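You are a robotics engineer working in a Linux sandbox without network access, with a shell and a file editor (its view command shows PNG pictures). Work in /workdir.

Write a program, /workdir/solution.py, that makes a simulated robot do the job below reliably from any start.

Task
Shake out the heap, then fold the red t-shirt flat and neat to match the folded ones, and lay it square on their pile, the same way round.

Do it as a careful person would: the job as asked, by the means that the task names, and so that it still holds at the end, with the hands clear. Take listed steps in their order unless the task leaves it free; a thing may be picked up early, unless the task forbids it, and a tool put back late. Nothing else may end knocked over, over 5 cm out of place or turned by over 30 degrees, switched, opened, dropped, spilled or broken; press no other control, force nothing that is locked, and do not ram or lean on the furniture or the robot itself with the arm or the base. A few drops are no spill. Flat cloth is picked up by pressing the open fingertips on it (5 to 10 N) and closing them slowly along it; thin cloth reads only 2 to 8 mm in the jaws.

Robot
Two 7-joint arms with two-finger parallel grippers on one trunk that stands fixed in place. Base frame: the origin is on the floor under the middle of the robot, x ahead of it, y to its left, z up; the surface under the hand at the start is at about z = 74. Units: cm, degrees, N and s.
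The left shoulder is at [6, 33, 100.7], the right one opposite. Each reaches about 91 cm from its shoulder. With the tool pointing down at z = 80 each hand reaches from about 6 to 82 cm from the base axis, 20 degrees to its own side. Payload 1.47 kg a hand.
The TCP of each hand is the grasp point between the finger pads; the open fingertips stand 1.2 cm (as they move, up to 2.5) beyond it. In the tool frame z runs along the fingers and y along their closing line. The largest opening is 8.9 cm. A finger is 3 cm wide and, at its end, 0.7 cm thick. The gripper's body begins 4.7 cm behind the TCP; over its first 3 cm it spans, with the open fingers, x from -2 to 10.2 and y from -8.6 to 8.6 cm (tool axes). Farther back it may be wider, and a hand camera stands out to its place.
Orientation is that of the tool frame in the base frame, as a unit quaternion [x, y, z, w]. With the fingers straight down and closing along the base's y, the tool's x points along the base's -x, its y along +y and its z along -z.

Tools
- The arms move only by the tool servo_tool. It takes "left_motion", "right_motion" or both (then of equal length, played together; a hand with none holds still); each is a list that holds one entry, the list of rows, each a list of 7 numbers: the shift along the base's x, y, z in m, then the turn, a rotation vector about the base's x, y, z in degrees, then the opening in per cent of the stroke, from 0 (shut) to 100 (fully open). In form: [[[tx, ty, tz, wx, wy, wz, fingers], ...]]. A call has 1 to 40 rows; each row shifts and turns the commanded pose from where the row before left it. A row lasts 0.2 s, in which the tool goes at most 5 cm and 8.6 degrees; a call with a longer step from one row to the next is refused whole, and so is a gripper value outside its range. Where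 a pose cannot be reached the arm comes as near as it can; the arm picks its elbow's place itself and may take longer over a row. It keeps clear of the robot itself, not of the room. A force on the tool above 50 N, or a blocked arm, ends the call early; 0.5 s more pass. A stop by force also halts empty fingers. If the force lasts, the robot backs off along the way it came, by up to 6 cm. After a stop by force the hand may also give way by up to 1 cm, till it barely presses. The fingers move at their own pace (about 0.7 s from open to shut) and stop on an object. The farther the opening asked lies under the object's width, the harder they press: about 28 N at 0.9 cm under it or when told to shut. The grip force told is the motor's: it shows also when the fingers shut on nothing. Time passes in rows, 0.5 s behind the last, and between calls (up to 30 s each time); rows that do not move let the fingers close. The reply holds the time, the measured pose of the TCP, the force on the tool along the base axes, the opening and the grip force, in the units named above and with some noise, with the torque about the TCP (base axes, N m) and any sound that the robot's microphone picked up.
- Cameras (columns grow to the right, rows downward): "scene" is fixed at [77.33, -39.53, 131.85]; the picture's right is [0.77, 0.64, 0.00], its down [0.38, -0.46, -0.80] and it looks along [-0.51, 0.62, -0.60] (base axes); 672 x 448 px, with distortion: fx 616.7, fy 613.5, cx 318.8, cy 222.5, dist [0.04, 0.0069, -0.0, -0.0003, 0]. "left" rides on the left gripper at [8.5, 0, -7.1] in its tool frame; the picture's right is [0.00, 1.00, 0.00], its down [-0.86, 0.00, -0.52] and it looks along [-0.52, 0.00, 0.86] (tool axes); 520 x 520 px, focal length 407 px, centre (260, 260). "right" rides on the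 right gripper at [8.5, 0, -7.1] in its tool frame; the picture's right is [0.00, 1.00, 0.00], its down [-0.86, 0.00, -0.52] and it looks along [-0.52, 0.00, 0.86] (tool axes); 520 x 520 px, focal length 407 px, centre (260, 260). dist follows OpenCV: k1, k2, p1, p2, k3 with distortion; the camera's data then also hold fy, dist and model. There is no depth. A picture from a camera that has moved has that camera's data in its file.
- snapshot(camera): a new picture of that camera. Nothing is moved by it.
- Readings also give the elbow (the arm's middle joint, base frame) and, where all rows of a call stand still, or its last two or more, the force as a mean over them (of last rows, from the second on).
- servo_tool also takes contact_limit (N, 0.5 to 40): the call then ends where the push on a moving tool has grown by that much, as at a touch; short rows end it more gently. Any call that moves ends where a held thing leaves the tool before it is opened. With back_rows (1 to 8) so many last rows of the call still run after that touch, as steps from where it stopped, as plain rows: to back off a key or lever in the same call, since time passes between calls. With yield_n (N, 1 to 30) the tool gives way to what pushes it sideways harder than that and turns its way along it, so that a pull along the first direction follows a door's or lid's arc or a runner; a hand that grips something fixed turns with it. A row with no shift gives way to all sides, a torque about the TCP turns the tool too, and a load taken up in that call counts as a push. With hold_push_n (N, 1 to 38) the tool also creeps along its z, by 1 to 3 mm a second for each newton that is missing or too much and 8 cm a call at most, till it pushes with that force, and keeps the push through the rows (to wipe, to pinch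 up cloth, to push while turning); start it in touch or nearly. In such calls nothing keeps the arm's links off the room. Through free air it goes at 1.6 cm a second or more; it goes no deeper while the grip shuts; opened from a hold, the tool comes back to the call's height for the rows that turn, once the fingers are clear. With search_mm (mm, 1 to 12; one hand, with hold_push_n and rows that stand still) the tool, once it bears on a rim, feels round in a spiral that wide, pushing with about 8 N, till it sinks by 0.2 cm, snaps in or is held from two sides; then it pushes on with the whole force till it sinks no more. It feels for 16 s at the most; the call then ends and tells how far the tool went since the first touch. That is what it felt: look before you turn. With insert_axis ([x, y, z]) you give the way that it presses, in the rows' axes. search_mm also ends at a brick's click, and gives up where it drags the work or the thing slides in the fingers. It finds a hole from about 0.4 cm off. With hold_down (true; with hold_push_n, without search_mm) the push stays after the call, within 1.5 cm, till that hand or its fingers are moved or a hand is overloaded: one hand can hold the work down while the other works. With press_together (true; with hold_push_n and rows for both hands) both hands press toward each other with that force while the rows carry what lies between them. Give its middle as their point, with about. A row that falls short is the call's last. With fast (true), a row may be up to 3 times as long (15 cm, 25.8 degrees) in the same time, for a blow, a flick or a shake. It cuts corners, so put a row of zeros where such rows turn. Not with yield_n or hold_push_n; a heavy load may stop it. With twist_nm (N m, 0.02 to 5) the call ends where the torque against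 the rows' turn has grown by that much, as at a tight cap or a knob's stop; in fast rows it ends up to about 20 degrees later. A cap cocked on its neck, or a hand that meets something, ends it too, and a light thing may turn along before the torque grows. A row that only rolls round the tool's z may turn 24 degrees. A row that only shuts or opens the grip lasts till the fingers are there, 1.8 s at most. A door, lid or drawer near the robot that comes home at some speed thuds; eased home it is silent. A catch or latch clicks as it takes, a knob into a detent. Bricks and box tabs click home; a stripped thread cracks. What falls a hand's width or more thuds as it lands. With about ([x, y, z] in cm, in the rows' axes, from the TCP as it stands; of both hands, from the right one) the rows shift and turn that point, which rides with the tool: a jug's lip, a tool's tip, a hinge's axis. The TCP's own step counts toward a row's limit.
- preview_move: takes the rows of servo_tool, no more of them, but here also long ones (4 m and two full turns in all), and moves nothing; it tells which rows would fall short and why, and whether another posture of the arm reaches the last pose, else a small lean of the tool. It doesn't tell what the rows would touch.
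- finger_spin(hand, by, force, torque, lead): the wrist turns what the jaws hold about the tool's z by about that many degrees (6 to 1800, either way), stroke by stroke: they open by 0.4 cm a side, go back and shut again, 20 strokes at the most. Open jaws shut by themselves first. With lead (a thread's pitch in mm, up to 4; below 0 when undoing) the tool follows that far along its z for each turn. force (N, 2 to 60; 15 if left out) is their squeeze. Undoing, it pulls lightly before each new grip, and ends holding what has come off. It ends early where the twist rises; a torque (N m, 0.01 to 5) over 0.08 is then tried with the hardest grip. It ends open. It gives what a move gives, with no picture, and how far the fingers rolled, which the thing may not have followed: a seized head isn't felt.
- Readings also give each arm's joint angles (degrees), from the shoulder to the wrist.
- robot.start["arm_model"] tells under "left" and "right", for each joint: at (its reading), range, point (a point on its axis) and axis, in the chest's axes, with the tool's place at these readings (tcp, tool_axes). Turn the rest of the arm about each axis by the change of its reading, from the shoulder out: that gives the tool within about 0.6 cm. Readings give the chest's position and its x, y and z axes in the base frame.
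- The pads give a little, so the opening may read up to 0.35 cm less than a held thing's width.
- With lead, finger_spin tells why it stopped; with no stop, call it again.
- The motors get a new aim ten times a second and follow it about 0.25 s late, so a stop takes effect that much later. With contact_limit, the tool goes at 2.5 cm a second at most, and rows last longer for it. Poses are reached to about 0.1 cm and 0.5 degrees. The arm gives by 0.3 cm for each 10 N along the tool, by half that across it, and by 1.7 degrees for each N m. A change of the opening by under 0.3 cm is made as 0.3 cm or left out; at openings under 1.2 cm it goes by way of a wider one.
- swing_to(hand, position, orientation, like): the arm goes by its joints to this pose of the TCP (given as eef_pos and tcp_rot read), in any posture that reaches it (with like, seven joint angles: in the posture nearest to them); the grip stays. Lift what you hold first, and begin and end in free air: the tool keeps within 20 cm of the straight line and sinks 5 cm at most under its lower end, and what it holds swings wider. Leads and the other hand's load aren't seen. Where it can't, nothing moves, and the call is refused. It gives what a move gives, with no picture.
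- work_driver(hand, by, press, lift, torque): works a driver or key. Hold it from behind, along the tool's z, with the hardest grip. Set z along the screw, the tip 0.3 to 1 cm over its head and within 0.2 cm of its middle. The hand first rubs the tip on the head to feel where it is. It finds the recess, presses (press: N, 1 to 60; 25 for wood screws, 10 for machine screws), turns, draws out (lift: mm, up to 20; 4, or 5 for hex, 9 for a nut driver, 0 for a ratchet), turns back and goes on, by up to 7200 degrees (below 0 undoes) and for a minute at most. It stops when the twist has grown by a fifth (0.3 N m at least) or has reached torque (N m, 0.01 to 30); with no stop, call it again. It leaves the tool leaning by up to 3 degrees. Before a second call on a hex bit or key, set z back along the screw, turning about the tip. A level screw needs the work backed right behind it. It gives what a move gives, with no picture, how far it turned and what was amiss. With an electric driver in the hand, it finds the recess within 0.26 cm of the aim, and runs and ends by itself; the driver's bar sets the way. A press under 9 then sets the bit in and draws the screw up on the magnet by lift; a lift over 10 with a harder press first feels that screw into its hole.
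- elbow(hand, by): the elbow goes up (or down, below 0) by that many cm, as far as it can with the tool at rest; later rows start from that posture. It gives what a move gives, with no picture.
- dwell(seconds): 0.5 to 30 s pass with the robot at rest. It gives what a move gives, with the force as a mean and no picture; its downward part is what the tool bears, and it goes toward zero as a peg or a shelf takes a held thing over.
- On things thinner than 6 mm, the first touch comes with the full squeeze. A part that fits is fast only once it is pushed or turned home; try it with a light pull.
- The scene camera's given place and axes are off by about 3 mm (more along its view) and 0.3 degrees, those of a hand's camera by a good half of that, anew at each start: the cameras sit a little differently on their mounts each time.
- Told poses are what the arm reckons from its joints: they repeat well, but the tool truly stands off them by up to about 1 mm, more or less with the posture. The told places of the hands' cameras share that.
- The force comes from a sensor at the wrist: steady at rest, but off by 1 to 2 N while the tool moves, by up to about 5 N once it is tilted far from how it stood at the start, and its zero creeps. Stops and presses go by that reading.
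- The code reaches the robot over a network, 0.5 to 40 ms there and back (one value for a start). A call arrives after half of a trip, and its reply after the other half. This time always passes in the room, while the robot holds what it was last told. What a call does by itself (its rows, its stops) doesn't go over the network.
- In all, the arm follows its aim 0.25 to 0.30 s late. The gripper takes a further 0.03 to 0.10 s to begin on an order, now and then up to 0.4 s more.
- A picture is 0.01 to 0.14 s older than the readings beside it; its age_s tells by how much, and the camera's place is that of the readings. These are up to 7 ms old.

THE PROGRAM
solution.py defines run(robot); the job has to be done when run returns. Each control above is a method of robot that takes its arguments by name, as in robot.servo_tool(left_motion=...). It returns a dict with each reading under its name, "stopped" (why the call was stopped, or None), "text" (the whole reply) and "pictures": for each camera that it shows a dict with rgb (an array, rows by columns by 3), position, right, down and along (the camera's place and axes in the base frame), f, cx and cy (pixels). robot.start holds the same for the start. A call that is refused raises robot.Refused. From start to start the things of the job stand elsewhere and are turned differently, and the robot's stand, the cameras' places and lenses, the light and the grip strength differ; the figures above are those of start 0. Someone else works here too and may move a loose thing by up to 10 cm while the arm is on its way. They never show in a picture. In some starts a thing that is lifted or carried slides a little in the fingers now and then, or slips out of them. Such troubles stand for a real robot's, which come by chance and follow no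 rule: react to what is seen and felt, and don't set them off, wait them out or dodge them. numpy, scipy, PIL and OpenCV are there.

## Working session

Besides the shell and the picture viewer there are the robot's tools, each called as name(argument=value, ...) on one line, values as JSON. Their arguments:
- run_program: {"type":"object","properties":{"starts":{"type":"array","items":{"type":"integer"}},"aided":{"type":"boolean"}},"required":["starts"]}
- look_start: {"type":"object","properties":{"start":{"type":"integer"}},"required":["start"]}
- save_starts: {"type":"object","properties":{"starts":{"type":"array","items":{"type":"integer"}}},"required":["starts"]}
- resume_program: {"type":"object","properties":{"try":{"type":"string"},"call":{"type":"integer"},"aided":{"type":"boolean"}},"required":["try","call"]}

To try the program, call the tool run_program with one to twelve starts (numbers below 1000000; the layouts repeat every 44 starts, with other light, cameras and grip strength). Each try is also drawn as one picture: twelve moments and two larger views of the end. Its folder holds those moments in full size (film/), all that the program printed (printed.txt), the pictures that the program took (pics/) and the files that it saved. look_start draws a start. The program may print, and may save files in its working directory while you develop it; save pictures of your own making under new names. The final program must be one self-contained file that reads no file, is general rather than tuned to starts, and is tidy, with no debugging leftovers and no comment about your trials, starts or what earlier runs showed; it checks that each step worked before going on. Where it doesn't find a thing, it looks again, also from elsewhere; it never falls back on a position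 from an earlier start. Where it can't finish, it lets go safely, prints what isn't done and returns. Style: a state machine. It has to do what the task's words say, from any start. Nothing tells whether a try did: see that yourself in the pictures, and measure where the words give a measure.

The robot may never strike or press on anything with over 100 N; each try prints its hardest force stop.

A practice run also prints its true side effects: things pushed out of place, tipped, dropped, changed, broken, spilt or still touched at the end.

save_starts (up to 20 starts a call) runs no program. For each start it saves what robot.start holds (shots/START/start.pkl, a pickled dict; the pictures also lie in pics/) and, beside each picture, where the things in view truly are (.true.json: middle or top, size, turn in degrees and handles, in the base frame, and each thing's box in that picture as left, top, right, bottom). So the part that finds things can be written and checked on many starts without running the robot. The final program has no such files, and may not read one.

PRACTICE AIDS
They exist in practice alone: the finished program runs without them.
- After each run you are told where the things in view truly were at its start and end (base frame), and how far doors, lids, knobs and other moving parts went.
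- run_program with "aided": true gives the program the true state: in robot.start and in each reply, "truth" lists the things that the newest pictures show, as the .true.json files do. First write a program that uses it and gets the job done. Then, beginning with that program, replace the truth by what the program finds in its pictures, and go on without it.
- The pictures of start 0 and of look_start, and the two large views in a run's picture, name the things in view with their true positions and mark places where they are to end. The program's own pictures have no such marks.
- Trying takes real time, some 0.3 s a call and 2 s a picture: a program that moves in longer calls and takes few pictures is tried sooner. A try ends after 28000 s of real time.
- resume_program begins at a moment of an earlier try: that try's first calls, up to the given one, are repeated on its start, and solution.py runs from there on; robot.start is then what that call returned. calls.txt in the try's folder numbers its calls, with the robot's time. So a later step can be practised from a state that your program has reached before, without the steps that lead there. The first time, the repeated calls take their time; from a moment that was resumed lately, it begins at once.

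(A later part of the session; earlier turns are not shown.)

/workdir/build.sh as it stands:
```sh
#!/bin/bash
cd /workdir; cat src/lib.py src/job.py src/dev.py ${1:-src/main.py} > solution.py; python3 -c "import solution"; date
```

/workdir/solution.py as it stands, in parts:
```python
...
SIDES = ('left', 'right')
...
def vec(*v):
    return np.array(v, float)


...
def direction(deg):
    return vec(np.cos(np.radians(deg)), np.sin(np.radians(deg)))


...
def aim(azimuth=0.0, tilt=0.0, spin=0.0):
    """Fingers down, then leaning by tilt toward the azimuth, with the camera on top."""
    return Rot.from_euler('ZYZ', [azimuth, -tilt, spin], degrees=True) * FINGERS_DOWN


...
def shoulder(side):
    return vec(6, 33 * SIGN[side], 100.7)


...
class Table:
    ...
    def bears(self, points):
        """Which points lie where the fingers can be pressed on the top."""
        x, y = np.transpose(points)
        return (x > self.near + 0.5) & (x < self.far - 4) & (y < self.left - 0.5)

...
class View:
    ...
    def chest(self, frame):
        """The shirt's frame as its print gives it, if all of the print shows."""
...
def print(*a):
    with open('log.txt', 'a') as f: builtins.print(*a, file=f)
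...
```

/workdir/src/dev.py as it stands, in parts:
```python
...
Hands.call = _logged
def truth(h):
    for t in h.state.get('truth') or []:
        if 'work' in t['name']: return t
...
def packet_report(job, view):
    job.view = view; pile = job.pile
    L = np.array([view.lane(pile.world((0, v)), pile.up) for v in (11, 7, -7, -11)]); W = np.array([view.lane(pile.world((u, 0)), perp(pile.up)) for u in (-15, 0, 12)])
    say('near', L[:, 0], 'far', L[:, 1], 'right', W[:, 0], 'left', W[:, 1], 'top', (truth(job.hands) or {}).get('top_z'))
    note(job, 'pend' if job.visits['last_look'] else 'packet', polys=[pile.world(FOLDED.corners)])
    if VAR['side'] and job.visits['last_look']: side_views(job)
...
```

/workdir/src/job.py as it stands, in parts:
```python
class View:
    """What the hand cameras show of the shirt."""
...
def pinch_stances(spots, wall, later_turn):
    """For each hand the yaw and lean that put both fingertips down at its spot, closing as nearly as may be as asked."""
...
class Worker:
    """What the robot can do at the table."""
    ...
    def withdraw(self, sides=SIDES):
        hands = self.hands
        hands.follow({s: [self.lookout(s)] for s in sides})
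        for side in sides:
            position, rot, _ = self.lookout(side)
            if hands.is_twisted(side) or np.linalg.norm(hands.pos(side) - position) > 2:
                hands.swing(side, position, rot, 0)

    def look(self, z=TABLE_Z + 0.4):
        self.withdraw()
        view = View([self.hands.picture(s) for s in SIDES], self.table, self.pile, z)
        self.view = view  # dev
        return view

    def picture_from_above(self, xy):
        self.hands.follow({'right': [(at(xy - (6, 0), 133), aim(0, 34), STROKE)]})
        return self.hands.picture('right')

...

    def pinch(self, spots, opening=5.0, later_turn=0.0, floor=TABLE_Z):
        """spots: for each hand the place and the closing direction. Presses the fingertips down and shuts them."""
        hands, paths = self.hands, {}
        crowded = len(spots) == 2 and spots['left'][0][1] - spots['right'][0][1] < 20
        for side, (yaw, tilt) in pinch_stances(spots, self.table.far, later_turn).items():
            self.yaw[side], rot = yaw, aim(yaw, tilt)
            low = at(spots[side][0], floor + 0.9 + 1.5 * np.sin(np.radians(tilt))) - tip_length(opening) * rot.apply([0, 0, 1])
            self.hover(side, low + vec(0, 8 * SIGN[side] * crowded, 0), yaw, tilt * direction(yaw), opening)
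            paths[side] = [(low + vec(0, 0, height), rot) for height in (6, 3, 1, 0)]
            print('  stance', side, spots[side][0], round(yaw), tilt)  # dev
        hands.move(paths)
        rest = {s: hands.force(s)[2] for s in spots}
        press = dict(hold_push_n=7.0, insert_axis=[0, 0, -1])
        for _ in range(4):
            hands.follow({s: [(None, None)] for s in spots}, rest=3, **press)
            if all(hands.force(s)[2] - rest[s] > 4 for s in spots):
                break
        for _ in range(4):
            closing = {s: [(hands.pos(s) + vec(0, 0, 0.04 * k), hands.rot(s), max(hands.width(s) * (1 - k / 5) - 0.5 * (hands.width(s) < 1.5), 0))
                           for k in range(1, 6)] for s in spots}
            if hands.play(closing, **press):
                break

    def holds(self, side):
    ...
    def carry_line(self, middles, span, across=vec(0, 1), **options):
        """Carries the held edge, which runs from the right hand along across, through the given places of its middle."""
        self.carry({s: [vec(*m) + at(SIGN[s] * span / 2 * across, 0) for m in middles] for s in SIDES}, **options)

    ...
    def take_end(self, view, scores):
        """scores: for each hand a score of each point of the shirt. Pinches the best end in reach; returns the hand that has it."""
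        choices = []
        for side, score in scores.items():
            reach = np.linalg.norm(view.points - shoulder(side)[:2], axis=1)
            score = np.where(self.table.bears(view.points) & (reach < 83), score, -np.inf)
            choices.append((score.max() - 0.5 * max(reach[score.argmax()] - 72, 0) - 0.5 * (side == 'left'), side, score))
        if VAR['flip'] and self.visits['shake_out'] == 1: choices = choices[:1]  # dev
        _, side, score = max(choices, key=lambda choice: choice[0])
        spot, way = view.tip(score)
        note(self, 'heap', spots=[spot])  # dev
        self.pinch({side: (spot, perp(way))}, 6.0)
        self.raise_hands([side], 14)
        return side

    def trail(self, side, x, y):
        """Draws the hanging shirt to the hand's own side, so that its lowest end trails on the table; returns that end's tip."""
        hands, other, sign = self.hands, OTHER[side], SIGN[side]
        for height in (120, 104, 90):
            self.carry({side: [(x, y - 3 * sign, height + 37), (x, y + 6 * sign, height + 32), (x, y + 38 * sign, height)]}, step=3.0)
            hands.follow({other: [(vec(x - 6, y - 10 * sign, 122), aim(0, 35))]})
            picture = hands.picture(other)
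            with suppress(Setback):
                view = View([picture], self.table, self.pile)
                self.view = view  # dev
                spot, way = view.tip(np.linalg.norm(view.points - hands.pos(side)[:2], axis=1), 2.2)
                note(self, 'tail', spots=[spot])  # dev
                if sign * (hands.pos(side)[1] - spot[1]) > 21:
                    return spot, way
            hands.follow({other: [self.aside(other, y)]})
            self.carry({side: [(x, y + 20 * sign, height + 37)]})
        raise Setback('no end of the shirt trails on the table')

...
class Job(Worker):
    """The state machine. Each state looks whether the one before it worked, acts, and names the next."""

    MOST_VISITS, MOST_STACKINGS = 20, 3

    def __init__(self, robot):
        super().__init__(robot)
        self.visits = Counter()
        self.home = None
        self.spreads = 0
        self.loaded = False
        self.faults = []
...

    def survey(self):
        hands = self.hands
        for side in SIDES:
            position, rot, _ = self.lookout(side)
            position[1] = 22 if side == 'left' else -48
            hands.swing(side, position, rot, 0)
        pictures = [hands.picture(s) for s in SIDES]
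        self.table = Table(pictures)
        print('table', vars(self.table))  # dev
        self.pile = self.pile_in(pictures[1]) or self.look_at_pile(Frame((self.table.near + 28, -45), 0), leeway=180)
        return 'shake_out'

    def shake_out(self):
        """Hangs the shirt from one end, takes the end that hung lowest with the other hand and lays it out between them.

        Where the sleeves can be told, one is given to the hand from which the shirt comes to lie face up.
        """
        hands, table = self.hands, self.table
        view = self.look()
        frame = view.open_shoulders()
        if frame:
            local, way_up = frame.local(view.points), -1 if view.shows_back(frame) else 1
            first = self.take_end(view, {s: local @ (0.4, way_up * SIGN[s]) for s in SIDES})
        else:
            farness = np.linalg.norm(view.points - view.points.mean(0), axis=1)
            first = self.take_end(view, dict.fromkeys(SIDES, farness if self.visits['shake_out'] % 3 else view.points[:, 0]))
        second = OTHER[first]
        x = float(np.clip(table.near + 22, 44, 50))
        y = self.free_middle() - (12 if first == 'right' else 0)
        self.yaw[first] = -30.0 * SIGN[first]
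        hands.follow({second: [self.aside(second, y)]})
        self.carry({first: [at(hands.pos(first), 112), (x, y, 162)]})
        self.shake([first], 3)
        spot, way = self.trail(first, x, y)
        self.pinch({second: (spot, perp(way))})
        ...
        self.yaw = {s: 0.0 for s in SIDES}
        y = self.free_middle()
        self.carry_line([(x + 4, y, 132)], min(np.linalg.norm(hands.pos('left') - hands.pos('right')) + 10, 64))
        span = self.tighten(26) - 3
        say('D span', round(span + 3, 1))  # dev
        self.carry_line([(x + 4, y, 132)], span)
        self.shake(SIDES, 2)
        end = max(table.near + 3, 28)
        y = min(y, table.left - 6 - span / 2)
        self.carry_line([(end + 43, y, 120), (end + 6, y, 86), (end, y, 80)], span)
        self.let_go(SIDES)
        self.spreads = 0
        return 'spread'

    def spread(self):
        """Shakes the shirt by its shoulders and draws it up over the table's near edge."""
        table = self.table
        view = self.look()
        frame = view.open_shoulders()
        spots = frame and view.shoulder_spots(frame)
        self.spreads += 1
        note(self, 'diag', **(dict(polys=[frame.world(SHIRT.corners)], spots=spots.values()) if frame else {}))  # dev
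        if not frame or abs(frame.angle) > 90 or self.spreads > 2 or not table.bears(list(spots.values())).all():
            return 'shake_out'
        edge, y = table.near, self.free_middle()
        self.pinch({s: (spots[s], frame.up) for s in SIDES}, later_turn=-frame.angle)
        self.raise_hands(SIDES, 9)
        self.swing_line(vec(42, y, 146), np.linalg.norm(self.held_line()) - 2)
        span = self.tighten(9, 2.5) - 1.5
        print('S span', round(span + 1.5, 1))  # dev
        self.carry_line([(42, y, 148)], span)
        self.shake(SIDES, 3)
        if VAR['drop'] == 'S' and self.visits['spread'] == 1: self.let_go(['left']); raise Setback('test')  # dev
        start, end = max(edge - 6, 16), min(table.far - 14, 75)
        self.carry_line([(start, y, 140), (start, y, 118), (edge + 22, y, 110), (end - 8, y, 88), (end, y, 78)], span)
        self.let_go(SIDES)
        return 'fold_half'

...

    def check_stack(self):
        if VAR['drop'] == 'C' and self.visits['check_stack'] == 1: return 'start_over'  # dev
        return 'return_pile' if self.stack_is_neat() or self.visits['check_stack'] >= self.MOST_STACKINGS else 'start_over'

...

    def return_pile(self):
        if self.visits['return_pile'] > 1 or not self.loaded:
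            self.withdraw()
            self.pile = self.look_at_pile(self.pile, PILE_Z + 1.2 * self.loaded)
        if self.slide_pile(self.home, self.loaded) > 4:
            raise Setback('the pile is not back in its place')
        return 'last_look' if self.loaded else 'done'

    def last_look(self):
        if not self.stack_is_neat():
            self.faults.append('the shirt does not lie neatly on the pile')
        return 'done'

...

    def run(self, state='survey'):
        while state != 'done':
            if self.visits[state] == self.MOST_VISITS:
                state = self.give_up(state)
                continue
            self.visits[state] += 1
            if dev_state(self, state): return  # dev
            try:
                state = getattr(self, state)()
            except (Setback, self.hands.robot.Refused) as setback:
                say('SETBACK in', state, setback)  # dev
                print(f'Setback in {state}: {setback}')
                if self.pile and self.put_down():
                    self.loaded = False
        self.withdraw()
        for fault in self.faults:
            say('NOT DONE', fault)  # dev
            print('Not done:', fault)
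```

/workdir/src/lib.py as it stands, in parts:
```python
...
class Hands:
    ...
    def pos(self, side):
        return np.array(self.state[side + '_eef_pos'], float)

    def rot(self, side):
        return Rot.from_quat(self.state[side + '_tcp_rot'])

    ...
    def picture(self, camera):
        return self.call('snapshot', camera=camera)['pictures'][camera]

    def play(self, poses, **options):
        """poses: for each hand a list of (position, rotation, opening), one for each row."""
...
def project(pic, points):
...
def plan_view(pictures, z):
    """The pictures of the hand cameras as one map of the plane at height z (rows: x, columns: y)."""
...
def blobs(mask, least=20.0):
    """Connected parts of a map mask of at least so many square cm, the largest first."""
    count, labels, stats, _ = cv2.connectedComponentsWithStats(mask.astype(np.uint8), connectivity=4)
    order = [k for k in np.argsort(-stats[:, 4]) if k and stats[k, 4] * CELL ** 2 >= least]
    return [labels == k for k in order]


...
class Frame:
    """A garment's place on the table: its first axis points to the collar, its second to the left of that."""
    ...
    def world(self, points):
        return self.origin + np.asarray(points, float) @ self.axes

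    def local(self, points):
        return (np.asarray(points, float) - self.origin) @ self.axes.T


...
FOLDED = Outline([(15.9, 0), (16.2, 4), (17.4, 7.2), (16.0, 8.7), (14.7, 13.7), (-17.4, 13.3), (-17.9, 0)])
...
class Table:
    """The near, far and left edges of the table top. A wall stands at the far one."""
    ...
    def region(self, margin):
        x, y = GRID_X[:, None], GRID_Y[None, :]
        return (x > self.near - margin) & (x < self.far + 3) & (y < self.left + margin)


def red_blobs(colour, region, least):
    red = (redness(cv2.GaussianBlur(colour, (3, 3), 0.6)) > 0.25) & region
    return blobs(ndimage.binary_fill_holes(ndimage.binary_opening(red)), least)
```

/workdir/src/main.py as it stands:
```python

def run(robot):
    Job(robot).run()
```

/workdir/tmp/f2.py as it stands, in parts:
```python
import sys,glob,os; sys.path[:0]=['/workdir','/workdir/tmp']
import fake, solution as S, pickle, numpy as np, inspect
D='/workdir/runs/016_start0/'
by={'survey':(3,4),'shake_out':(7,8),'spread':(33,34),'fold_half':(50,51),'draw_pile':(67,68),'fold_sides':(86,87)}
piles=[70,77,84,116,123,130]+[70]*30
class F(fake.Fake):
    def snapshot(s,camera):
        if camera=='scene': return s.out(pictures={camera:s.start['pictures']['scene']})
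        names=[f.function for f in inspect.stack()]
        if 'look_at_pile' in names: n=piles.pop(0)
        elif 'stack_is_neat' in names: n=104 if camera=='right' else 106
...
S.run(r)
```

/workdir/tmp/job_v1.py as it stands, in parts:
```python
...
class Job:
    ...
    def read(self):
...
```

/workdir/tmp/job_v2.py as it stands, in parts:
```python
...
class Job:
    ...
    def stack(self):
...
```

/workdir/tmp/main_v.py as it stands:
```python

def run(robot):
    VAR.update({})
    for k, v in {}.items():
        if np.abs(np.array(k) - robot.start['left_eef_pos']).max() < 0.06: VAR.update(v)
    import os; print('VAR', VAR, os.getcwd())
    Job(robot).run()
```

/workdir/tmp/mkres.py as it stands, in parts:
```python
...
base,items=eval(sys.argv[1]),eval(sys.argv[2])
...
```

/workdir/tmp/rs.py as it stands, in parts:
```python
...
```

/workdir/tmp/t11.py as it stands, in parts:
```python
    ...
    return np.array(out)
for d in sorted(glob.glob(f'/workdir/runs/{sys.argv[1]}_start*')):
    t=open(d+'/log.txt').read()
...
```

View /workdir/tmp/m.png

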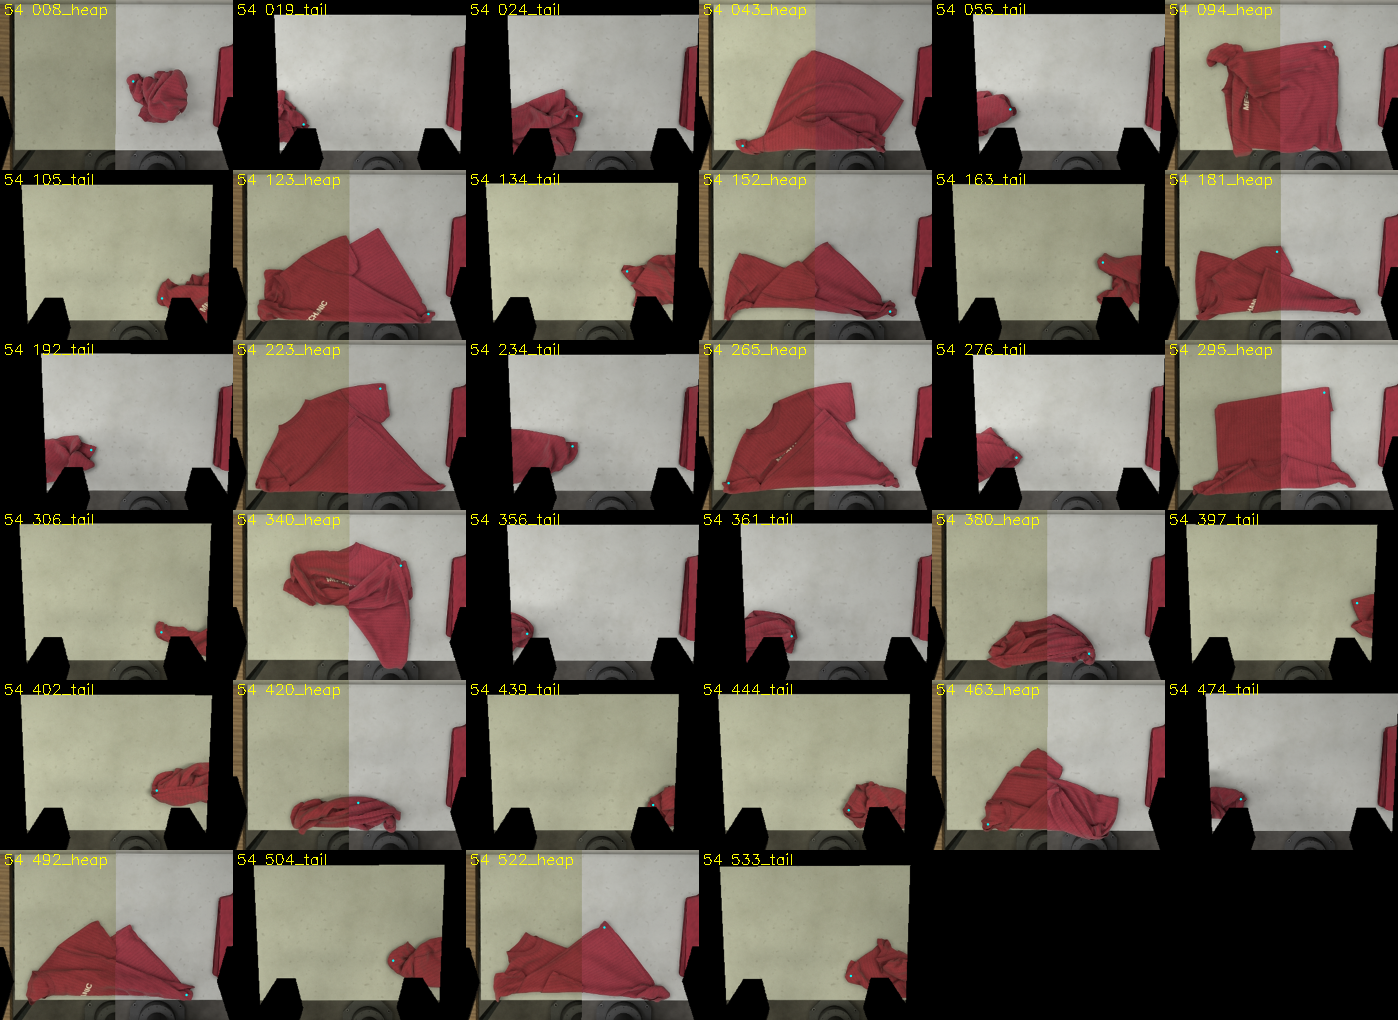

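```bash
cd /workdir && python3 - <<'E'
s=open('src/job.py').read()
def rep(a,b):
    global s
    assert s.count(a)==1,(s.count(a),a)
    s=s.replace(a,b)
rep("""            farness = np.linalg.norm(view.points - view.points.mean(0), axis=1)
            first = self.take_end(view, dict.fromkeys(SIDES, farness if self.visits['shake_out'] % 3 else view.points[:, 0]))
""","""            offsets = view.points - view.points.mean(0)
            far_bonus = 0.0 if self.visits['shake_out'] % 6 == 1 else 0.8
            first = self.take_end(view, dict.fromkeys(SIDES, np.linalg.norm(offsets, axis=1) + far_bonus * offsets[:, 0]))
""")
rep("""        Where the sleeves can be told, one is given to the hand from which the shirt comes to lie face up.
""","""        Where the sleeves can be told, one is given to the hand from which the shirt comes to lie face up, and the shoulders
        are laid within both hands' reach. Else, when it is done again, the far ends count more, as the near ones lie bunched.
""")
rep("""        y = min(y, table.left - 6 - span / 2)
        self.carry_line([(end + 43, y, 120), (end + 6, y, 86), (end, y, 80)], span)
""","""        y = min(y, table.left - 6 - span / 2)
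        shift = np.clip(y + end - 46, 0, 10) if frame and first == 'left' else 0.0
        y, height = y - shift, 80 + shift / 4
        self.carry_line([(end + 43, y, 120), (end + 6, y, 86), (end, y, height)], span)
""")
rep("0.5 * max(reach[score.argmax()] - 72, 0) - 0.5 * (side == 'left')","0.5 * max(reach[score.argmax()] - 76, 0) - 1.5 * (side == 'left')")
rep("(vec(x - 6, y - 10 * sign, 122), aim(0, 35))","(vec(x - 6, y - 10 * sign, 122), aim(0, 27))")
rep("spot[1]) > 21:","spot[1]) > 18:")
rep("""        if not frame or abs(frame.angle) > 90 or self.spreads > 2 or not table.bears(list(spots.values())).all():
""","""        if not frame or abs(frame.angle) > 90 or self.spreads > 2 or not all(self.can_pinch(*spot) for spot in spots.items()):
""")
rep("""            score = np.where(self.table.bears(view.points) & (reach < 83), score, -np.inf)
""","""            score = np.where(self.can_pinch(side, view.points, 83.0), score, -np.inf)
""")
rep("""    def pinch(self, spots""","""    def can_pinch(self, side, points, reach=85.5):
        return self.table.bears(points) & (np.linalg.norm(points - shoulder(side)[:2], axis=-1) < reach)

    def pinch(self, spots""")
rep("MOST_VISITS, MOST_STACKINGS = 20, 3","MOST_VISITS, MOST_STACKINGS = 24, 3")
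open('src/job.py','w').write(s)
E
python3 tmp/mkres.py "dict(stop='draw_pile',most=16)" "[('052_start54','spread',0,dict()),('052_start54','spread',3,dict()),('052_start54','spread',6,dict())]" && ./build.sh tmp/main_v.py && cd tmp/w && python3 - <<'E'
import sys; sys.path.insert(0,'/workdir')
import solution as S, numpy as np
for ang in (0,20,40):
    for r in (82,83,84,85,86,87):
        xy=S.shoulder('right')[:2]+r*S.direction(ang)
        try: print(ang,r,S.pinch_stances({'right':(xy,S.direction(44))},200,-44),end='; ')
        except S.Setback: print(ang,r,'no',end='; ')
    print()
E
grep -B7 -A4 "swing refused" /workdir/runs/052_start60/log.txt | cut -c1-260 | head -24
```

```text
53 052_start54 37
54 052_start54 117
55 052_start54 205
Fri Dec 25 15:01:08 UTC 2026
0 82 {'right': (-36.0, 60)}; 0 83 {'right': (-26.0, 60)}; 0 84 {'right': (-16.0, 60)}; 0 85 no; 0 86 no; 0 87 no; 
20 82 {'right': (-16.0, 60)}; 20 83 {'right': (-6.0, 60)}; 20 84 {'right': (4.0000000000000036, 60)}; 20 85 no; 20 86 no; 20 87 no; 
40 82 {'right': (4.000000000000007, 60)}; 40 83 {'right': (14.0, 60)}; 40 84 {'right': (24.000000000000007, 60)}; 40 85 no; 40 86 no; 40 87 no; 
#140 servo n=12  t=305.4 (+3.5, wall 4/2541) 
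     l [42.   1.9 97. ] F[-0.4  0.3  0.1] w8.88 j[ 44  33 -33 142 -57 -95  17] e[ 22  21 123]
#141 snap left
#142 servo n=5  t=308.0 (+2.6, wall 3/2544) 
     l [ 42.    2.  116.9] F[-0.2 -0.1  0.2] w8.88 j[  18  -18    4  116 -132  -34  123] e[  2  34 130]
#143 servo n=7  t=311.3 (+3.3, wall 4/2548) 
     l [ 46.8  31.  133.1] F[-0.2  0.1  0. ] w8.88 j[-132  -16  101   43 -148  -93  168] e[ 16  30 128]
swing refused left [ 46.8  31.  133. ]
#144 servo n=1  t=312.1 (+0.8, wall 1/2550) 
     l [ 46.8  31.  133.1] F[-0.3  0.1  0. ] w8.88 j[-132  -16  101   43 -148  -93  168] e[ 16  30 128]
over 0.0 chest [-1.5  0.1] 0.4
#145 servo n=11  t=314.8 (+2.7, wall 3/2553) 
     l [ 46.8  31.  132.9] F[ 0.  -0.1 -0.3] w8.88 j[-132  -16  101   43 -148  -93  168] e[ 16  30 129]
     r [ 46.8  -6.9 133. ] F[ 0.6 -0.2 -0.2] w8.88 j[-16 -19  44  84  -7  74  31] e[  1 -28 130]
swing refused left [ 46.8  31.  133. ]
#146 servo n=1  t=315.7 (+0.9, wall 1/2555) 
     l [ 46.7  31.  133. ] F[-0.2  0.2  0.2] w8.88 j[-130  -16  100   44 -149  -92  168] e[ 16  30 129]
#147 swing n=0  t=317.2 (+1.5, wall 2/2556) 
     r [ 46.7  -6.9 133. ] F[-0.2  0.  -0.2] w8.88 j[ 18 -13  21  84 -20  76  39] e[  4 -32 130]
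```

```bash
cd /workdir && sed -i 's/def can_pinch(self, side, points, reach=85.5):/def can_pinch(self, side, points):/; s/shoulder(side)\[:2\], axis=-1) < reach)/shoulder(side)[:2], axis=-1) < 84)/; s/self.can_pinch(side, view.points, 83.0)/self.can_pinch(side, view.points)/' src/job.py && grep -n -A1 "can_pinch" src/job.py && ./build.sh tmp/main_v.py
```

```text
297:    def can_pinch(self, side, points):
298-        return self.table.bears(points) & (np.linalg.norm(points - shoulder(side)[:2], axis=-1) < 84)
--
401:            score = np.where(self.can_pinch(side, view.points), score, -np.inf)
402-            choices.append((score.max() - 0.5 * max(reach[score.argmax()] - 76, 0) - 1.5 * (side == 'left'), side, score))
--
567:        if not frame or abs(frame.angle) > 90 or self.spreads > 2 or not all(self.can_pinch(*spot) for spot in spots.items()):
568-            return 'shake_out'
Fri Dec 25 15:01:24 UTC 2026
```

resume_program(try="052_start54", call=37, aided=true)

```text
start 54: the program ran to its end; ended at 459 s after 166 calls; force stops 0; side effects: none; picture: runs/053_start54/film.png
truly, at the start (base frame, cm): red work t-shirt middle [57.3, -3.2, 78.4], its own corners (two of the hem, then the upper outer ends) [[66.7, -2.5, 74.3], [56.3, -5.1, 74.2], [65.4, 9.3, 75.2], [64.2, -9.2, 74.1]], the middle of its top edge [46.4, -0.1, 74.4], 12% lying open; folded red t-shirt middle [60.2, -39.1, 76.9], turned -93.0 degrees; folded red t-shirt middle [61.9, -39.2, 74.9], turned -95.0 degrees
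truly, at the end (base frame, cm): red work t-shirt middle [53.2, 23.0, 74.8], its own corners (two of the hem, then the upper outer ends) [[64.9, 45.1, 74.1], [63.4, 2.2, 74.8], [61.9, 0.3, 75.0], [53.0, 48.2, 74.1]], the middle of its top edge [71.6, 23.7, 74.2], 50% lying open; yellow cloth middle [50.3, 82.3, 76.0], its own corners [[57.1, 92.0, 74.1], [49.9, 85.9, 74.1], [36.6, 82.1, 74.1], [60.6, 74.7, 74.1]], 32% lying open
D span 59.7
D span 76.4
D span 61.0
D span 67.6
S [83.6 16.2] print 3.0 slants [ 1.8 -2.9] errors [ 0.7  0.2 -0.7 -0.8  0.3]
```

resume_program(try="052_start54", call=117, aided=true)

```text
start 54: the program ran to its end; ended at 736 s after 213 calls; force stops 0; side effects: none; picture: runs/054_start54/film.png
truly, at the start (base frame, cm): red work t-shirt middle [57.3, -3.2, 78.4], its own corners (two of the hem, then the upper outer ends) [[66.7, -2.5, 74.3], [56.3, -5.1, 74.2], [65.4, 9.3, 75.2], [64.2, -9.2, 74.1]], the middle of its top edge [46.4, -0.1, 74.4], 12% lying open; folded red t-shirt middle [60.2, -39.1, 76.9], turned -93.0 degrees; folded red t-shirt middle [61.9, -39.2, 74.9], turned -95.0 degrees
truly, at the end (base frame, cm): red work t-shirt middle [53.0, 23.5, 74.7], its own corners (two of the hem, then the upper outer ends) [[68.0, 47.3, 74.2], [66.5, 1.8, 74.1], [56.3, -4.0, 74.6], [58.6, 50.9, 74.4]], the middle of its top edge [70.7, 23.7, 74.4], 51% lying open; yellow cloth middle [50.3, 82.3, 76.0], its own corners [[57.1, 92.0, 74.1], [49.9, 85.9, 74.1], [36.6, 82.1, 74.1], [60.6, 74.7, 74.1]], 32% lying open
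D span 71.2
D span 69.1
D span 73.7
D span 64.9
D span 60.0
D span 66.3
S [82.6 15.8] print 0.2 slants [-1.9 -1.6] errors [-0.1  0.   0.  -0.7  0.1]
```

resume_program(try="052_start54", call=205, aided=true)

```text
start 54: the program ran to its end; ended at 621 s after 62 calls; force stops 0; side effects: none; picture: runs/055_start54/film.png
truly, at the start (base frame, cm): red work t-shirt middle [57.3, -3.2, 78.4], its own corners (two of the hem, then the upper outer ends) [[66.7, -2.5, 74.3], [56.3, -5.1, 74.2], [65.4, 9.3, 75.2], [64.2, -9.2, 74.1]], the middle of its top edge [46.4, -0.1, 74.4], 12% lying open; folded red t-shirt middle [60.2, -39.1, 76.9], turned -93.0 degrees; folded red t-shirt middle [61.9, -39.2, 74.9], turned -95.0 degrees
truly, at the end (base frame, cm): red work t-shirt middle [53.5, 23.0, 74.7], its own corners (two of the hem, then the upper outer ends) [[67.4, 47.9, 74.3], [65.8, 1.2, 74.4], [57.2, -2.7, 74.1], [60.4, 49.7, 74.9]], the middle of its top edge [71.2, 21.9, 74.5], 51% lying open; yellow cloth middle [50.3, 82.3, 76.0], its own corners [[57.1, 92.0, 74.1], [49.9, 85.9, 74.1], [36.6, 82.1, 74.1], [60.6, 74.7, 74.1]], 32% lying open
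D span 79.6
S [82.6 18.7] print -0.4 slants [3.4 3.3] errors [ 0.4  0.9 -0.  -0.9  0.2]
```

```bash
cd /workdir && python3 tmp/rs.py 170 heap,diag,flat 53 54 55; grep -o "wall [0-9]*/[0-9]*" runs/05[345]_start54/log.txt | awk -F'[ /:]' '{a[$2]=$NF} END{for(k in a)print k,a[k]}'; for d in runs/052_*; do grep -o "wall [0-9]*/[0-9]*" $d/log.txt | tail -1; done | tr '\n' ' '; uptime; ps aux --sort=-%cpu | head -4 | cut -c1-150; cat src/lib.py src/job.py src/main.py | grep -v '# dev$' > tmp/final.py; python3 -m pyflakes tmp/final.py; grep -nE "VAR|say\(|note\(|print\(" tmp/final.py; sed -n '378,$p' tmp/final.py | awk 'length>140' | cut -c1-80
```

```text
055_start54 2087
054_start54 4462
053_start54 2560
wall 3/2264 wall 1/2340 wall 2/8283 wall 3/2383 wall 1/2345 wall 1/2529 wall 2/2802 wall 2/2556 wall 1/2286 wall 2/2592 wall 2/2701 wall 4/2480  17:44:04 up 18:21,  0 users,  load average: 0.22, 0.05, 0.01
USER       PID %CPU %MEM    VSZ   RSS TTY      STAT START   TIME COMMAND
root         1  0.2  0.3  65896 13592 ?        S<Ll Dec24   3:08 /process_api --firecracker-init --addr 0.0.0.0:2024 --max-ws-buffer-size 32768 --bloc
root      7454  0.2  0.0      0     0 ?        I    08:30   1:34 [kdamond.0]
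1071:                print(f'Setback in {state}: {setback}')
1076:            print('Not done:', fault)
            closing = {s: [(hands.pos(s) + vec(0, 0, 0.04 * k), hands.rot(s), ma
python3.13: No module named pyflakes
```

View /workdir/tmp/m.png

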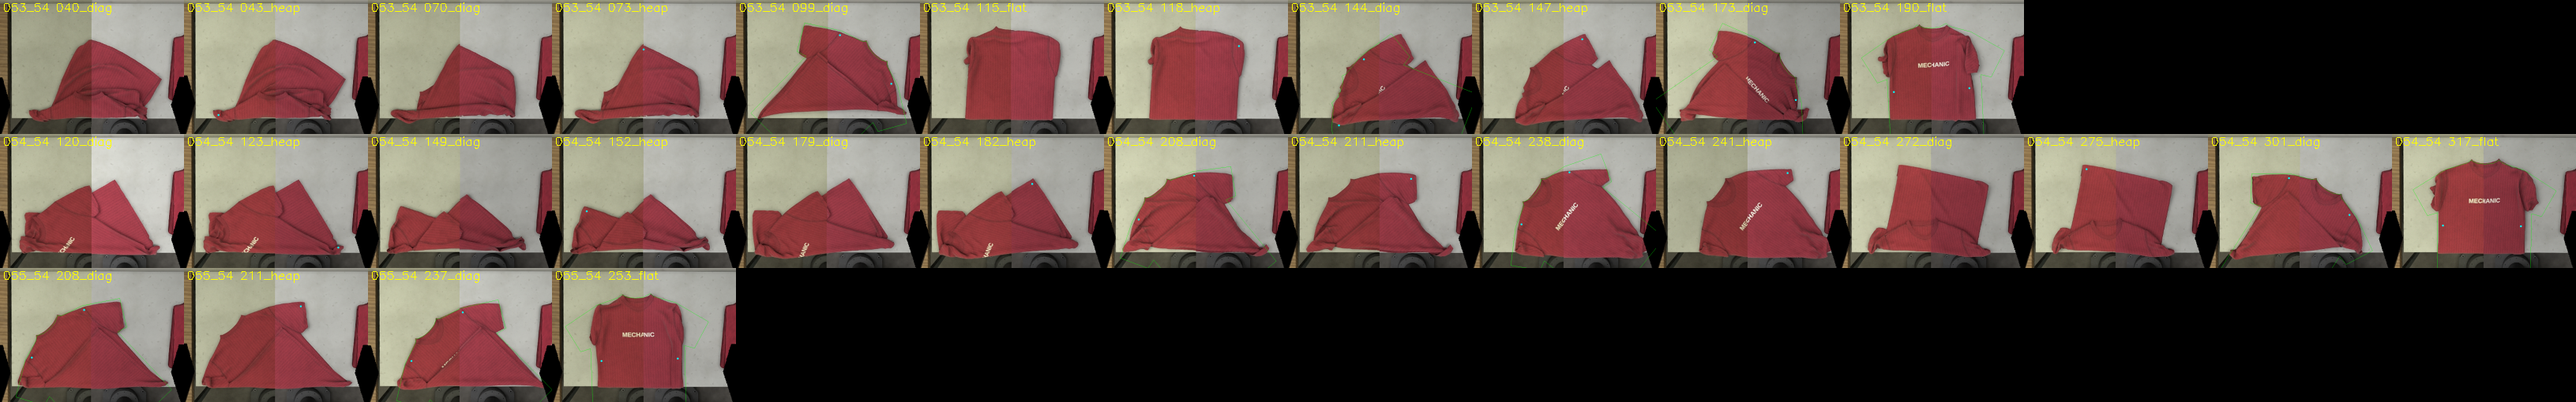

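```bash
cd /workdir && python3 - <<'E'
s=open('src/job.py').read()
def rep(a,b):
    global s
    assert s.count(a)==1,(s.count(a),a)
    s=s.replace(a,b)
rep("""        self.withdraw()
        view = View([self.hands.picture(s) for s in SIDES], self.table, self.pile, z)
        self.view = view  # dev
        return view
""","""        \"\"\"The shirt as seen from the lookouts or, if it does not show there, from other places.\"\"\"
        self.withdraw()
        with suppress(Setback):
            return View([self.hands.picture(s) for s in SIDES], self.table, self.pile, z)
        places = [vec(self.table.near + depth, y) for depth, y in ((12, -10), (32, -10), (24, -45))]
        return View([self.picture_from_above(xy) for xy in places], self.table, self.pile, z)
""")
rep("                self.view = view  # dev\n","")
rep("""            closing = {s: [(hands.pos(s) + vec(0, 0, 0.04 * k), hands.rot(s), max(hands.width(s) * (1 - k / 5) - 0.5 * (hands.width(s) < 1.5), 0))
                           for k in range(1, 6)] for s in spots}
            if hands.play(closing, **press):
                break
""","""            if hands.play({s: self.closing_rows(s) for s in spots}, **press):
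                break

    def closing_rows(self, side):
        hands, width = self.hands, self.hands.width(side)
        openings = np.maximum(width * np.linspace(0.8, 0, 5) - 0.5 * (width < 1.5), 0)
        return [(hands.pos(side) + vec(0, 0, 0.04 * k), hands.rot(side), float(w)) for k, w in enumerate(openings, 1)]
""")
rep("""        self.withdraw()
        for fault in self.faults:""","""        with suppress(Setback):
            self.withdraw()
        for fault in self.faults:""")
rep("""    def survey(self):
""","""    def survey(self):
        \"\"\"Finds the table's edges and the pile.\"\"\"
""")
rep("""    def check_stack(self):
""","""    def check_stack(self):
        \"\"\"Begins again if the shirt does not lie neatly on the pile.\"\"\"
""")
rep("""    def return_pile(self):
""","""    def return_pile(self):
        \"\"\"Slides the pile back to where it was found.\"\"\"
""")
rep("""    def last_look(self):
""","""    def last_look(self):
        \"\"\"Makes sure that the shirt has stayed in place on the pile.\"\"\"
""")
rep("""    def run(self, state='survey'):
        while""","""    def run(self, state='survey'):
        \"\"\"After a setback the hands let go and the same state is entered again.\"\"\"
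        while""")
open('src/job.py','w').write(s)
s=open('src/lib.py').read()
s='''"""Shakes out a heaped t-shirt, folds it like those on the pile and lays it square on them.

survey -> shake_out -> spread -> fold_half -> draw_pile -> fold_sides -> press_flat -> check_stack -> return_pile -> last_look

A state that finds the shirt amiss goes back to an earlier one. Lengths are in cm, angles in degrees, places in the base frame.
"""
'''+s
open('src/lib.py','w').write(s)
s=open('src/dev.py').read()
s=s.replace("def truth(h):","""_vinit = View.__init__
def _seen(self, *a, **k):
    _vinit(self, *a, **k); Worker.view = self
View.__init__ = _seen
def truth(h):""",1).replace("job.view = view; pile","pile")
open('src/dev.py','w').write(s)
open('src/main.py','w').write("\n\ndef run(robot):\n    Job(robot).run()\n")
open('final.sh','w').write("#!/bin/bash\ncd /workdir; cat src/lib.py src/job.py src/main.py | grep -v '# dev$' > solution.py; python3 -c 'import solution'; date\n")
E
chmod +x final.sh; ./final.sh; (cd tmp/w && python3 ../f2.py | tail -3); python3 - <<'E'
import ast,re,collections
src=open('/workdir/solution.py').read(); tree=ast.parse(src)
names=collections.Counter(re.findall(r'[A-Za-z_]\w*',src))
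for n in ast.walk(tree):
    if isinstance(n,(ast.FunctionDef,ast.ClassDef)) and names[n.name]<2: print('unused def',n.name)
    if isinstance(n,ast.FunctionDef):
        st={x.id for x in ast.walk(n) if isinstance(x,ast.Name) and isinstance(x.ctx,ast.Store)}|{a.arg for a in n.args.args}
        ld={x.id for x in ast.walk(n) if isinstance(x,ast.Name) and isinstance(x.ctx,ast.Load)}
        if st-ld-{'_','self'}: print(n.name,'unused',st-ld-{'_','self'})
for n in tree.body:
    if isinstance(n,ast.Assign):
        for x in ast.walk(n.targets[0]):
            if isinstance(x,ast.Name) and names[x.id]<2: print('unused const',x.id)
print(len(src.splitlines()), max(map(len,src.splitlines())))
E
sed -n '/^class Job/,$p' solution.py
```

```text
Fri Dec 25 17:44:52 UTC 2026
Not done: the shirt does not lie neatly on the pile
blobs unused {'count'}
1098 140
class Job(Worker):
    """The state machine. Each state looks whether the one before it worked, acts, and names the next."""

    MOST_VISITS, MOST_STACKINGS = 24, 3

    def __init__(self, robot):
        super().__init__(robot)
        self.visits = Counter()
        self.home = None
        self.spreads = 0
        self.loaded = False
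        self.faults = []

    def slack(self):
        """Tolerances widen a little each time the folding has to be begun again."""
        return 1 + 0.15 * self.visits['start_over']

    def survey(self):
        """Finds the table's edges and the pile."""
        hands = self.hands
        for side in SIDES:
            position, rot, _ = self.lookout(side)
            position[1] = 22 if side == 'left' else -48
            hands.swing(side, position, rot, 0)
        pictures = [hands.picture(s) for s in SIDES]
        self.table = Table(pictures)
        self.pile = self.pile_in(pictures[1]) or self.look_at_pile(Frame((self.table.near + 28, -45), 0), leeway=180)
        return 'shake_out'

    def shake_out(self):
        """Hangs the shirt from one end, takes the end that hung lowest with the other hand and lays it out between them.

        Where the sleeves can be told, one is given to the hand from which the shirt comes to lie face up, and the shoulders
        are laid within both hands' reach. Else, when it is done again, the far ends count more, as the near ones lie bunched.
        """
        hands, table = self.hands, self.table
        view = self.look()
        frame = view.open_shoulders()
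        if frame:
            local, way_up = frame.local(view.points), -1 if view.shows_back(frame) else 1
            first = self.take_end(view, {s: local @ (0.4, way_up * SIGN[s]) for s in SIDES})
        else:
            offsets = view.points - view.points.mean(0)
            far_bonus = 0.0 if self.visits['shake_out'] % 6 == 1 else 0.8
            first = self.take_end(view, dict.fromkeys(SIDES, np.linalg.norm(offsets, axis=1) + far_bonus * offsets[:, 0]))
        second = OTHER[first]
        x = float(np.clip(table.near + 22, 44, 50))
        y = self.free_middle() - (12 if first == 'right' else 0)
        self.yaw[first] = -30.0 * SIGN[first]
        hands.follow({second: [self.aside(second, y)]})
        self.carry({first: [at(hands.pos(first), 112), (x, y, 162)]})
        self.shake([first], 3)
        spot, way = self.trail(first, x, y)
        self.pinch({second: (spot, perp(way))})
        self.raise_hands([second], 15)
        self.yaw = {s: 0.0 for s in SIDES}
        y = self.free_middle()
        self.carry_line([(x + 4, y, 132)], min(np.linalg.norm(hands.pos('left') - hands.pos('right')) + 10, 64))
        span = self.tighten(26) - 3
        self.carry_line([(x + 4, y, 132)], span)
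        self.shake(SIDES, 2)
        end = max(table.near + 3, 28)
        y = min(y, table.left - 6 - span / 2)
        shift = np.clip(y + end - 46, 0, 10) if frame and first == 'left' else 0.0
        y, height = y - shift, 80 + shift / 4
        self.carry_line([(end + 43, y, 120), (end + 6, y, 86), (end, y, height)], span)
        self.let_go(SIDES)
        self.spreads = 0
        return 'spread'

    def spread(self):
        """Shakes the shirt by its shoulders and draws it up over the table's near edge."""
        table = self.table
        view = self.look()
        frame = view.open_shoulders()
        spots = frame and view.shoulder_spots(frame)
        self.spreads += 1
        if not frame or abs(frame.angle) > 90 or self.spreads > 2 or not all(self.can_pinch(*spot) for spot in spots.items()):
            return 'shake_out'
        edge, y = table.near, self.free_middle()
        self.pinch({s: (spots[s], frame.up) for s in SIDES}, later_turn=-frame.angle)
        self.raise_hands(SIDES, 9)
        self.swing_line(vec(42, y, 146), np.linalg.norm(self.held_line()) - 2)
        span = self.tighten(9, 2.5) - 1.5
        self.carry_line([(42, y, 148)], span)
        self.shake(SIDES, 3)
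        start, end = max(edge - 6, 16), min(table.far - 14, 75)
        self.carry_line([(start, y, 140), (start, y, 118), (edge + 22, y, 110), (end - 8, y, 88), (end, y, 78)], span)
        self.let_go(SIDES)
        return 'fold_half'

    def fold_half(self):
        """Lifts the shirt by its sides at the waist, so that the hem falls in behind, and lays it down again."""
        table = self.table
        view = self.look()
        collar = view.open_shoulders()
        if collar and view.shows_back(collar):
            return 'shake_out'
        frame = collar and view.waist(collar, 0.9 + 0.1 * self.visits['fold_half'])
        if not frame:
            return 'spread'
        middle, up, across = frame.origin, frame.up, perp(frame.up)
        low, high = view.lane(middle, across)
        spots = {'left': middle + (high - 2.0) * across, 'right': middle + (low + 2.0) * across}
        middle, span = (spots['left'] + spots['right']) / 2, high - low - 3.5
        x, y = max(table.near + 3, 28), min(table.left - 26, 23)
        self.pinch({s: (spots[s], up) for s in SIDES}, later_turn=-frame.angle)
        self.carry_line([at(middle + 2 * up, 86), at(middle + 8 * up, 102), at(middle + 10 * up, 116)], span, across)
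        self.swing_line(vec(x + 22, y, 126), span)
        span = self.tighten(5, 2.5) - 0.5
        self.shake(SIDES, 2, 9.0)
        start = min(x + 46, table.far - 9)
        self.carry_line([(start, y, 115)], span)
        self.carry_line([(start - 4, y, 106), (x + 10, y, 82), (x, y, 77.5)], span, lean={s: vec(25, 0) for s in SIDES})
        self.let_go(SIDES, 3.5)
        return 'draw_pile'

    def draw_pile(self):
        """Slides the pile to where both hands reach over it."""
        view = self.look(TABLE_Z + 0.7)
        if not view.halved_shirt(self.slack()):
            return 'start_over'
        self.pile = self.look_at_pile(self.pile)
        self.home = self.home or self.pile
        for y in range(-33, -46, -1):
            goal = Frame((max(self.table.near + 24, 47), y), -35)
            if not np.any(view.mask & polygon_mask(goal.world(FOLDED.corners), 3.5)):
                break
        if self.slide_pile(goal, loaded=False) > 5:
            raise Setback('the pile is not within reach')
        return 'fold_sides'

    def fold_sides(self):
        """Lifts the shirt by its right fold line and lays it on the pile to and fro, which turns both sides under."""
        if self.loaded:
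            return 'press_flat'
        view = self.look(TABLE_Z + 0.7)
        frame = view.halved_shirt(self.slack() + 0.2)
        if not frame:
            return 'start_over'
        pile, up = self.pile, frame.up
        line = frame.world((0, -FOLD_WIDTH / 2))
        low, high = view.lane(line, up)
        ends = {'left': low + 2.0, 'right': high - 6.5}
        spots = {s: line + ends[s] * up for s in SIDES}
        middle, span = (spots['left'] + spots['right']) / 2, ends['right'] - ends['left'] + 0.3

        def place(inward, height):
            along = (ends['left'] + ends['right'] - low) / 2
            return at(pile.world((along, inward - FOLD_WIDTH / 2)), PILE_Z + 0.2 + height)

        self.pinch({s: (spots[s], perp(up)) for s in SIDES}, 7.0, wrap(pile.angle - frame.angle))
        lean = {'left': vec(0, -25)}
        self.carry_line([at(middle + 2 * perp(up), 86), at(middle + 8 * perp(up), 104)], span, -up, lean=lean)
        self.swing_line(place(0, 55), span, -pile.up, lean)
        self.loaded = True
        there = (-0.6, 51.9), (7.4, 48.4), (20.4, 37.9), (31.6, 27.9), (35.8, 26.3)
        back = (20, 24.4), (12.5, 17.2), (5.2, 7.3), (2.8, 4)
        self.carry_line([place(*p) for p in there], span, -pile.up, lean=lean, step=2.0)
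        self.carry_line([place(25.8, 26.3)], span, -pile.up)
        self.carry_line([place(*p) for p in back], span, -pile.up, step=1.6)
        self.let_go(SIDES, 3.5)
        return 'press_flat'

    def press_flat(self):
        """Presses the folds of the stacked shirt down with the open fingertips."""
        hands, pile = self.hands, self.pile
        self.withdraw()
        for u, v, turn in ((-15.8, 7.5, 0), (-15.8, -7.5, 0), (-12, 11.5, 90), (7, 11.5, 90), (7, -11.5, 90), (-12, -11.5, 90)):
            spot = at(pile.world((u, v)), PILE_Z + 1.5)
            if hands.follow({'right': [(spot + vec(0, 0, 9), aim(pile.angle + turn), 7.0), (spot + vec(0, 0, 3), None)]}):
                hands.follow({'right': [(spot, None)]}, step=1.0, contact_limit=12.0)
            hands.follow({'right': [(hands.pos('right') + vec(0, 0, 9), None)]})
        return 'check_stack'

    def check_stack(self):
        """Begins again if the shirt does not lie neatly on the pile."""
        return 'return_pile' if self.stack_is_neat() or self.visits['check_stack'] >= self.MOST_STACKINGS else 'start_over'

    def start_over(self):
        """Takes the shirt off the pile and slides the pile back, which frees the table again."""
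        if self.loaded:
            self.withdraw()
            self.pinch({'right': (self.pile.world((6, 3)), self.pile.up)}, floor=PILE_Z + 3.5)
            self.loaded = False
            self.raise_hands(['right'], 20)
            self.put_down()
        elif self.home:
            view = self.look()
            if np.any(view.mask & polygon_mask(self.pile.world(FOLDED.corners), 3.6)):
                self.take_end(view, dict.fromkeys(SIDES, -np.abs(np.linalg.norm(view.points - self.pile.origin, axis=1) - 32)))
                self.put_down()
        if self.home:
            self.withdraw()
            self.pile = self.look_at_pile(self.pile)
            self.slide_pile(self.home, loaded=False)
        return 'shake_out'

    def return_pile(self):
        """Slides the pile back to where it was found."""
        if self.visits['return_pile'] > 1 or not self.loaded:
            self.withdraw()
            self.pile = self.look_at_pile(self.pile, PILE_Z + 1.2 * self.loaded)
        if self.slide_pile(self.home, self.loaded) > 4:
            raise Setback('the pile is not back in its place')
        return 'last_look' if self.loaded else 'done'

    def last_look(self):
        """Makes sure that the shirt has stayed in place on the pile."""
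        if not self.stack_is_neat():
            self.faults.append('the shirt does not lie neatly on the pile')
        return 'done'

    def give_up(self, state):
        if state in ('return_pile', 'last_look'):
            self.faults.append('the pile is not known to lie in its place with the shirt neatly on it')
            return 'done'
        self.faults.append('the shirt is not folded and stacked; stopped at ' + state.replace('_', ' '))
        return 'return_pile' if self.home else 'done'

    def run(self, state='survey'):
        """After a setback the hands let go and the same state is entered again."""
        while state != 'done':
            if self.visits[state] == self.MOST_VISITS:
                state = self.give_up(state)
                continue
            self.visits[state] += 1
            try:
                state = getattr(self, state)()
            except (Setback, self.hands.robot.Refused) as setback:
                print(f'Setback in {state}: {setback}')
                if self.pile and self.put_down():
                    self.loaded = False
        with suppress(Setback):
            self.withdraw()
        for fault in self.faults:
            print('Not done:', fault)


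def run(robot):
    Job(robot).run()
```

```bash
cd /workdir && sed -i 's/    count, labels, stats, _ = cv2/    _, labels, stats, _ = cv2/' src/lib.py && ./final.sh && (cd tmp/w && python3 ../f2.py | tail -3); cp solution.py tmp/final_v1.py; md5sum solution.py; cat > tmp/judge.py <<'E'
# judge.py RUN: measures unaided tries from the pictures they took; sheet in tmp/m.png
import sys,glob,json,re,cv2,numpy as np
sys.path.insert(0,'/workdir/tmp'); import final_v1 as S
np.set_printoptions(precision=1,suppress=True,linewidth=200)
def load(f):
    p={k:np.array(v) if isinstance(v,list) else v for k,v in json.load(open(f[:-4]+'.json')).items()}
    p['rgb']=cv2.imread(f)[...,::-1].copy(); return p
tiles=[]
for d in sorted(glob.glob(f'/workdir/runs/{sys.argv[1]}_start*'),key=lambda d:int(d.split('start')[1])):
    fs=sorted(f for f in glob.glob(d+'/pics/*.png') if not f.split('/')[-1].startswith('000'))
    n=lambda f:int(f.split('/')[-1][:3])
    table=S.Table([load(f) for f in fs[:2]])
    def fit(f,z):
        c,seen=S.plan_view([load(f)],z)
        return max([S.FOLDED.fit(m,seen,0.005,range(-70,50,5)) for m in S.red_blobs(c,table.region(6),700)],key=lambda i:i[1])[0]
    L=max(i for i,f in enumerate(fs) if 'left' in f)   # look before the last fold
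    home=fit(fs[1],S.PILE_Z); pile=fit(fs[L-1],S.PILE_Z); end=fit(fs[-1],S.PILE_Z+1.2)
    for tag,f,fr in (('laid',fs[L+2],pile),('end',fs[-1],end)):
        v=S.View([load(f)],table,None,S.PILE_Z+2); P=fr.local(v.points); lo,hi=P.min(0),P.max(0)
        ch=v.chest(S.Frame(fr.world((S.FOLD_LENGTH/2,0)),fr.angle))
        print(d.split('start')[1],tag,'size',hi-lo+.25,'edges off',np.r_[lo,hi]-(-17.9,-13.7,17.4,13.7),'print v/angle',ch and (round(float(fr.local(ch.origin)[1]),1),round(float(ch.angle-fr.angle),1)),
              *(('pile moved',end.origin-home.origin,round(end.angle-home.angle)) if tag=='end' else ()))
        g=np.mgrid[23:-23:-.16,19:-19:-.16]; W=fr.world(np.stack(g,-1)); u,w=S.project(load(f),np.dstack([W,np.full(W.shape[:2],S.PILE_Z+2)]))
        im=cv2.remap(cv2.imread(f),u.astype('f'),w.astype('f'),cv2.INTER_LINEAR)
        cv2.polylines(im,[np.round((np.array([23,19])-S.FOLDED.corners)[:,::-1]/.16).astype(int)],True,(0,255,0),1)
        cv2.putText(im,d.split('start')[1]+' '+tag,(3,14),0,0.5,(0,0,0),1); tiles.append(im)
while len(tiles)%6: tiles.append(tiles[0]*0)
cv2.imwrite('/workdir/tmp/m.png',np.vstack([np.hstack(tiles[i:i+6]) for i in range(0,len(tiles),6)]))
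E
```

```text
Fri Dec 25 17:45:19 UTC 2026
Not done: the shirt does not lie neatly on the pile
3428f25014657325b32930f635c5a13e  solution.py
```

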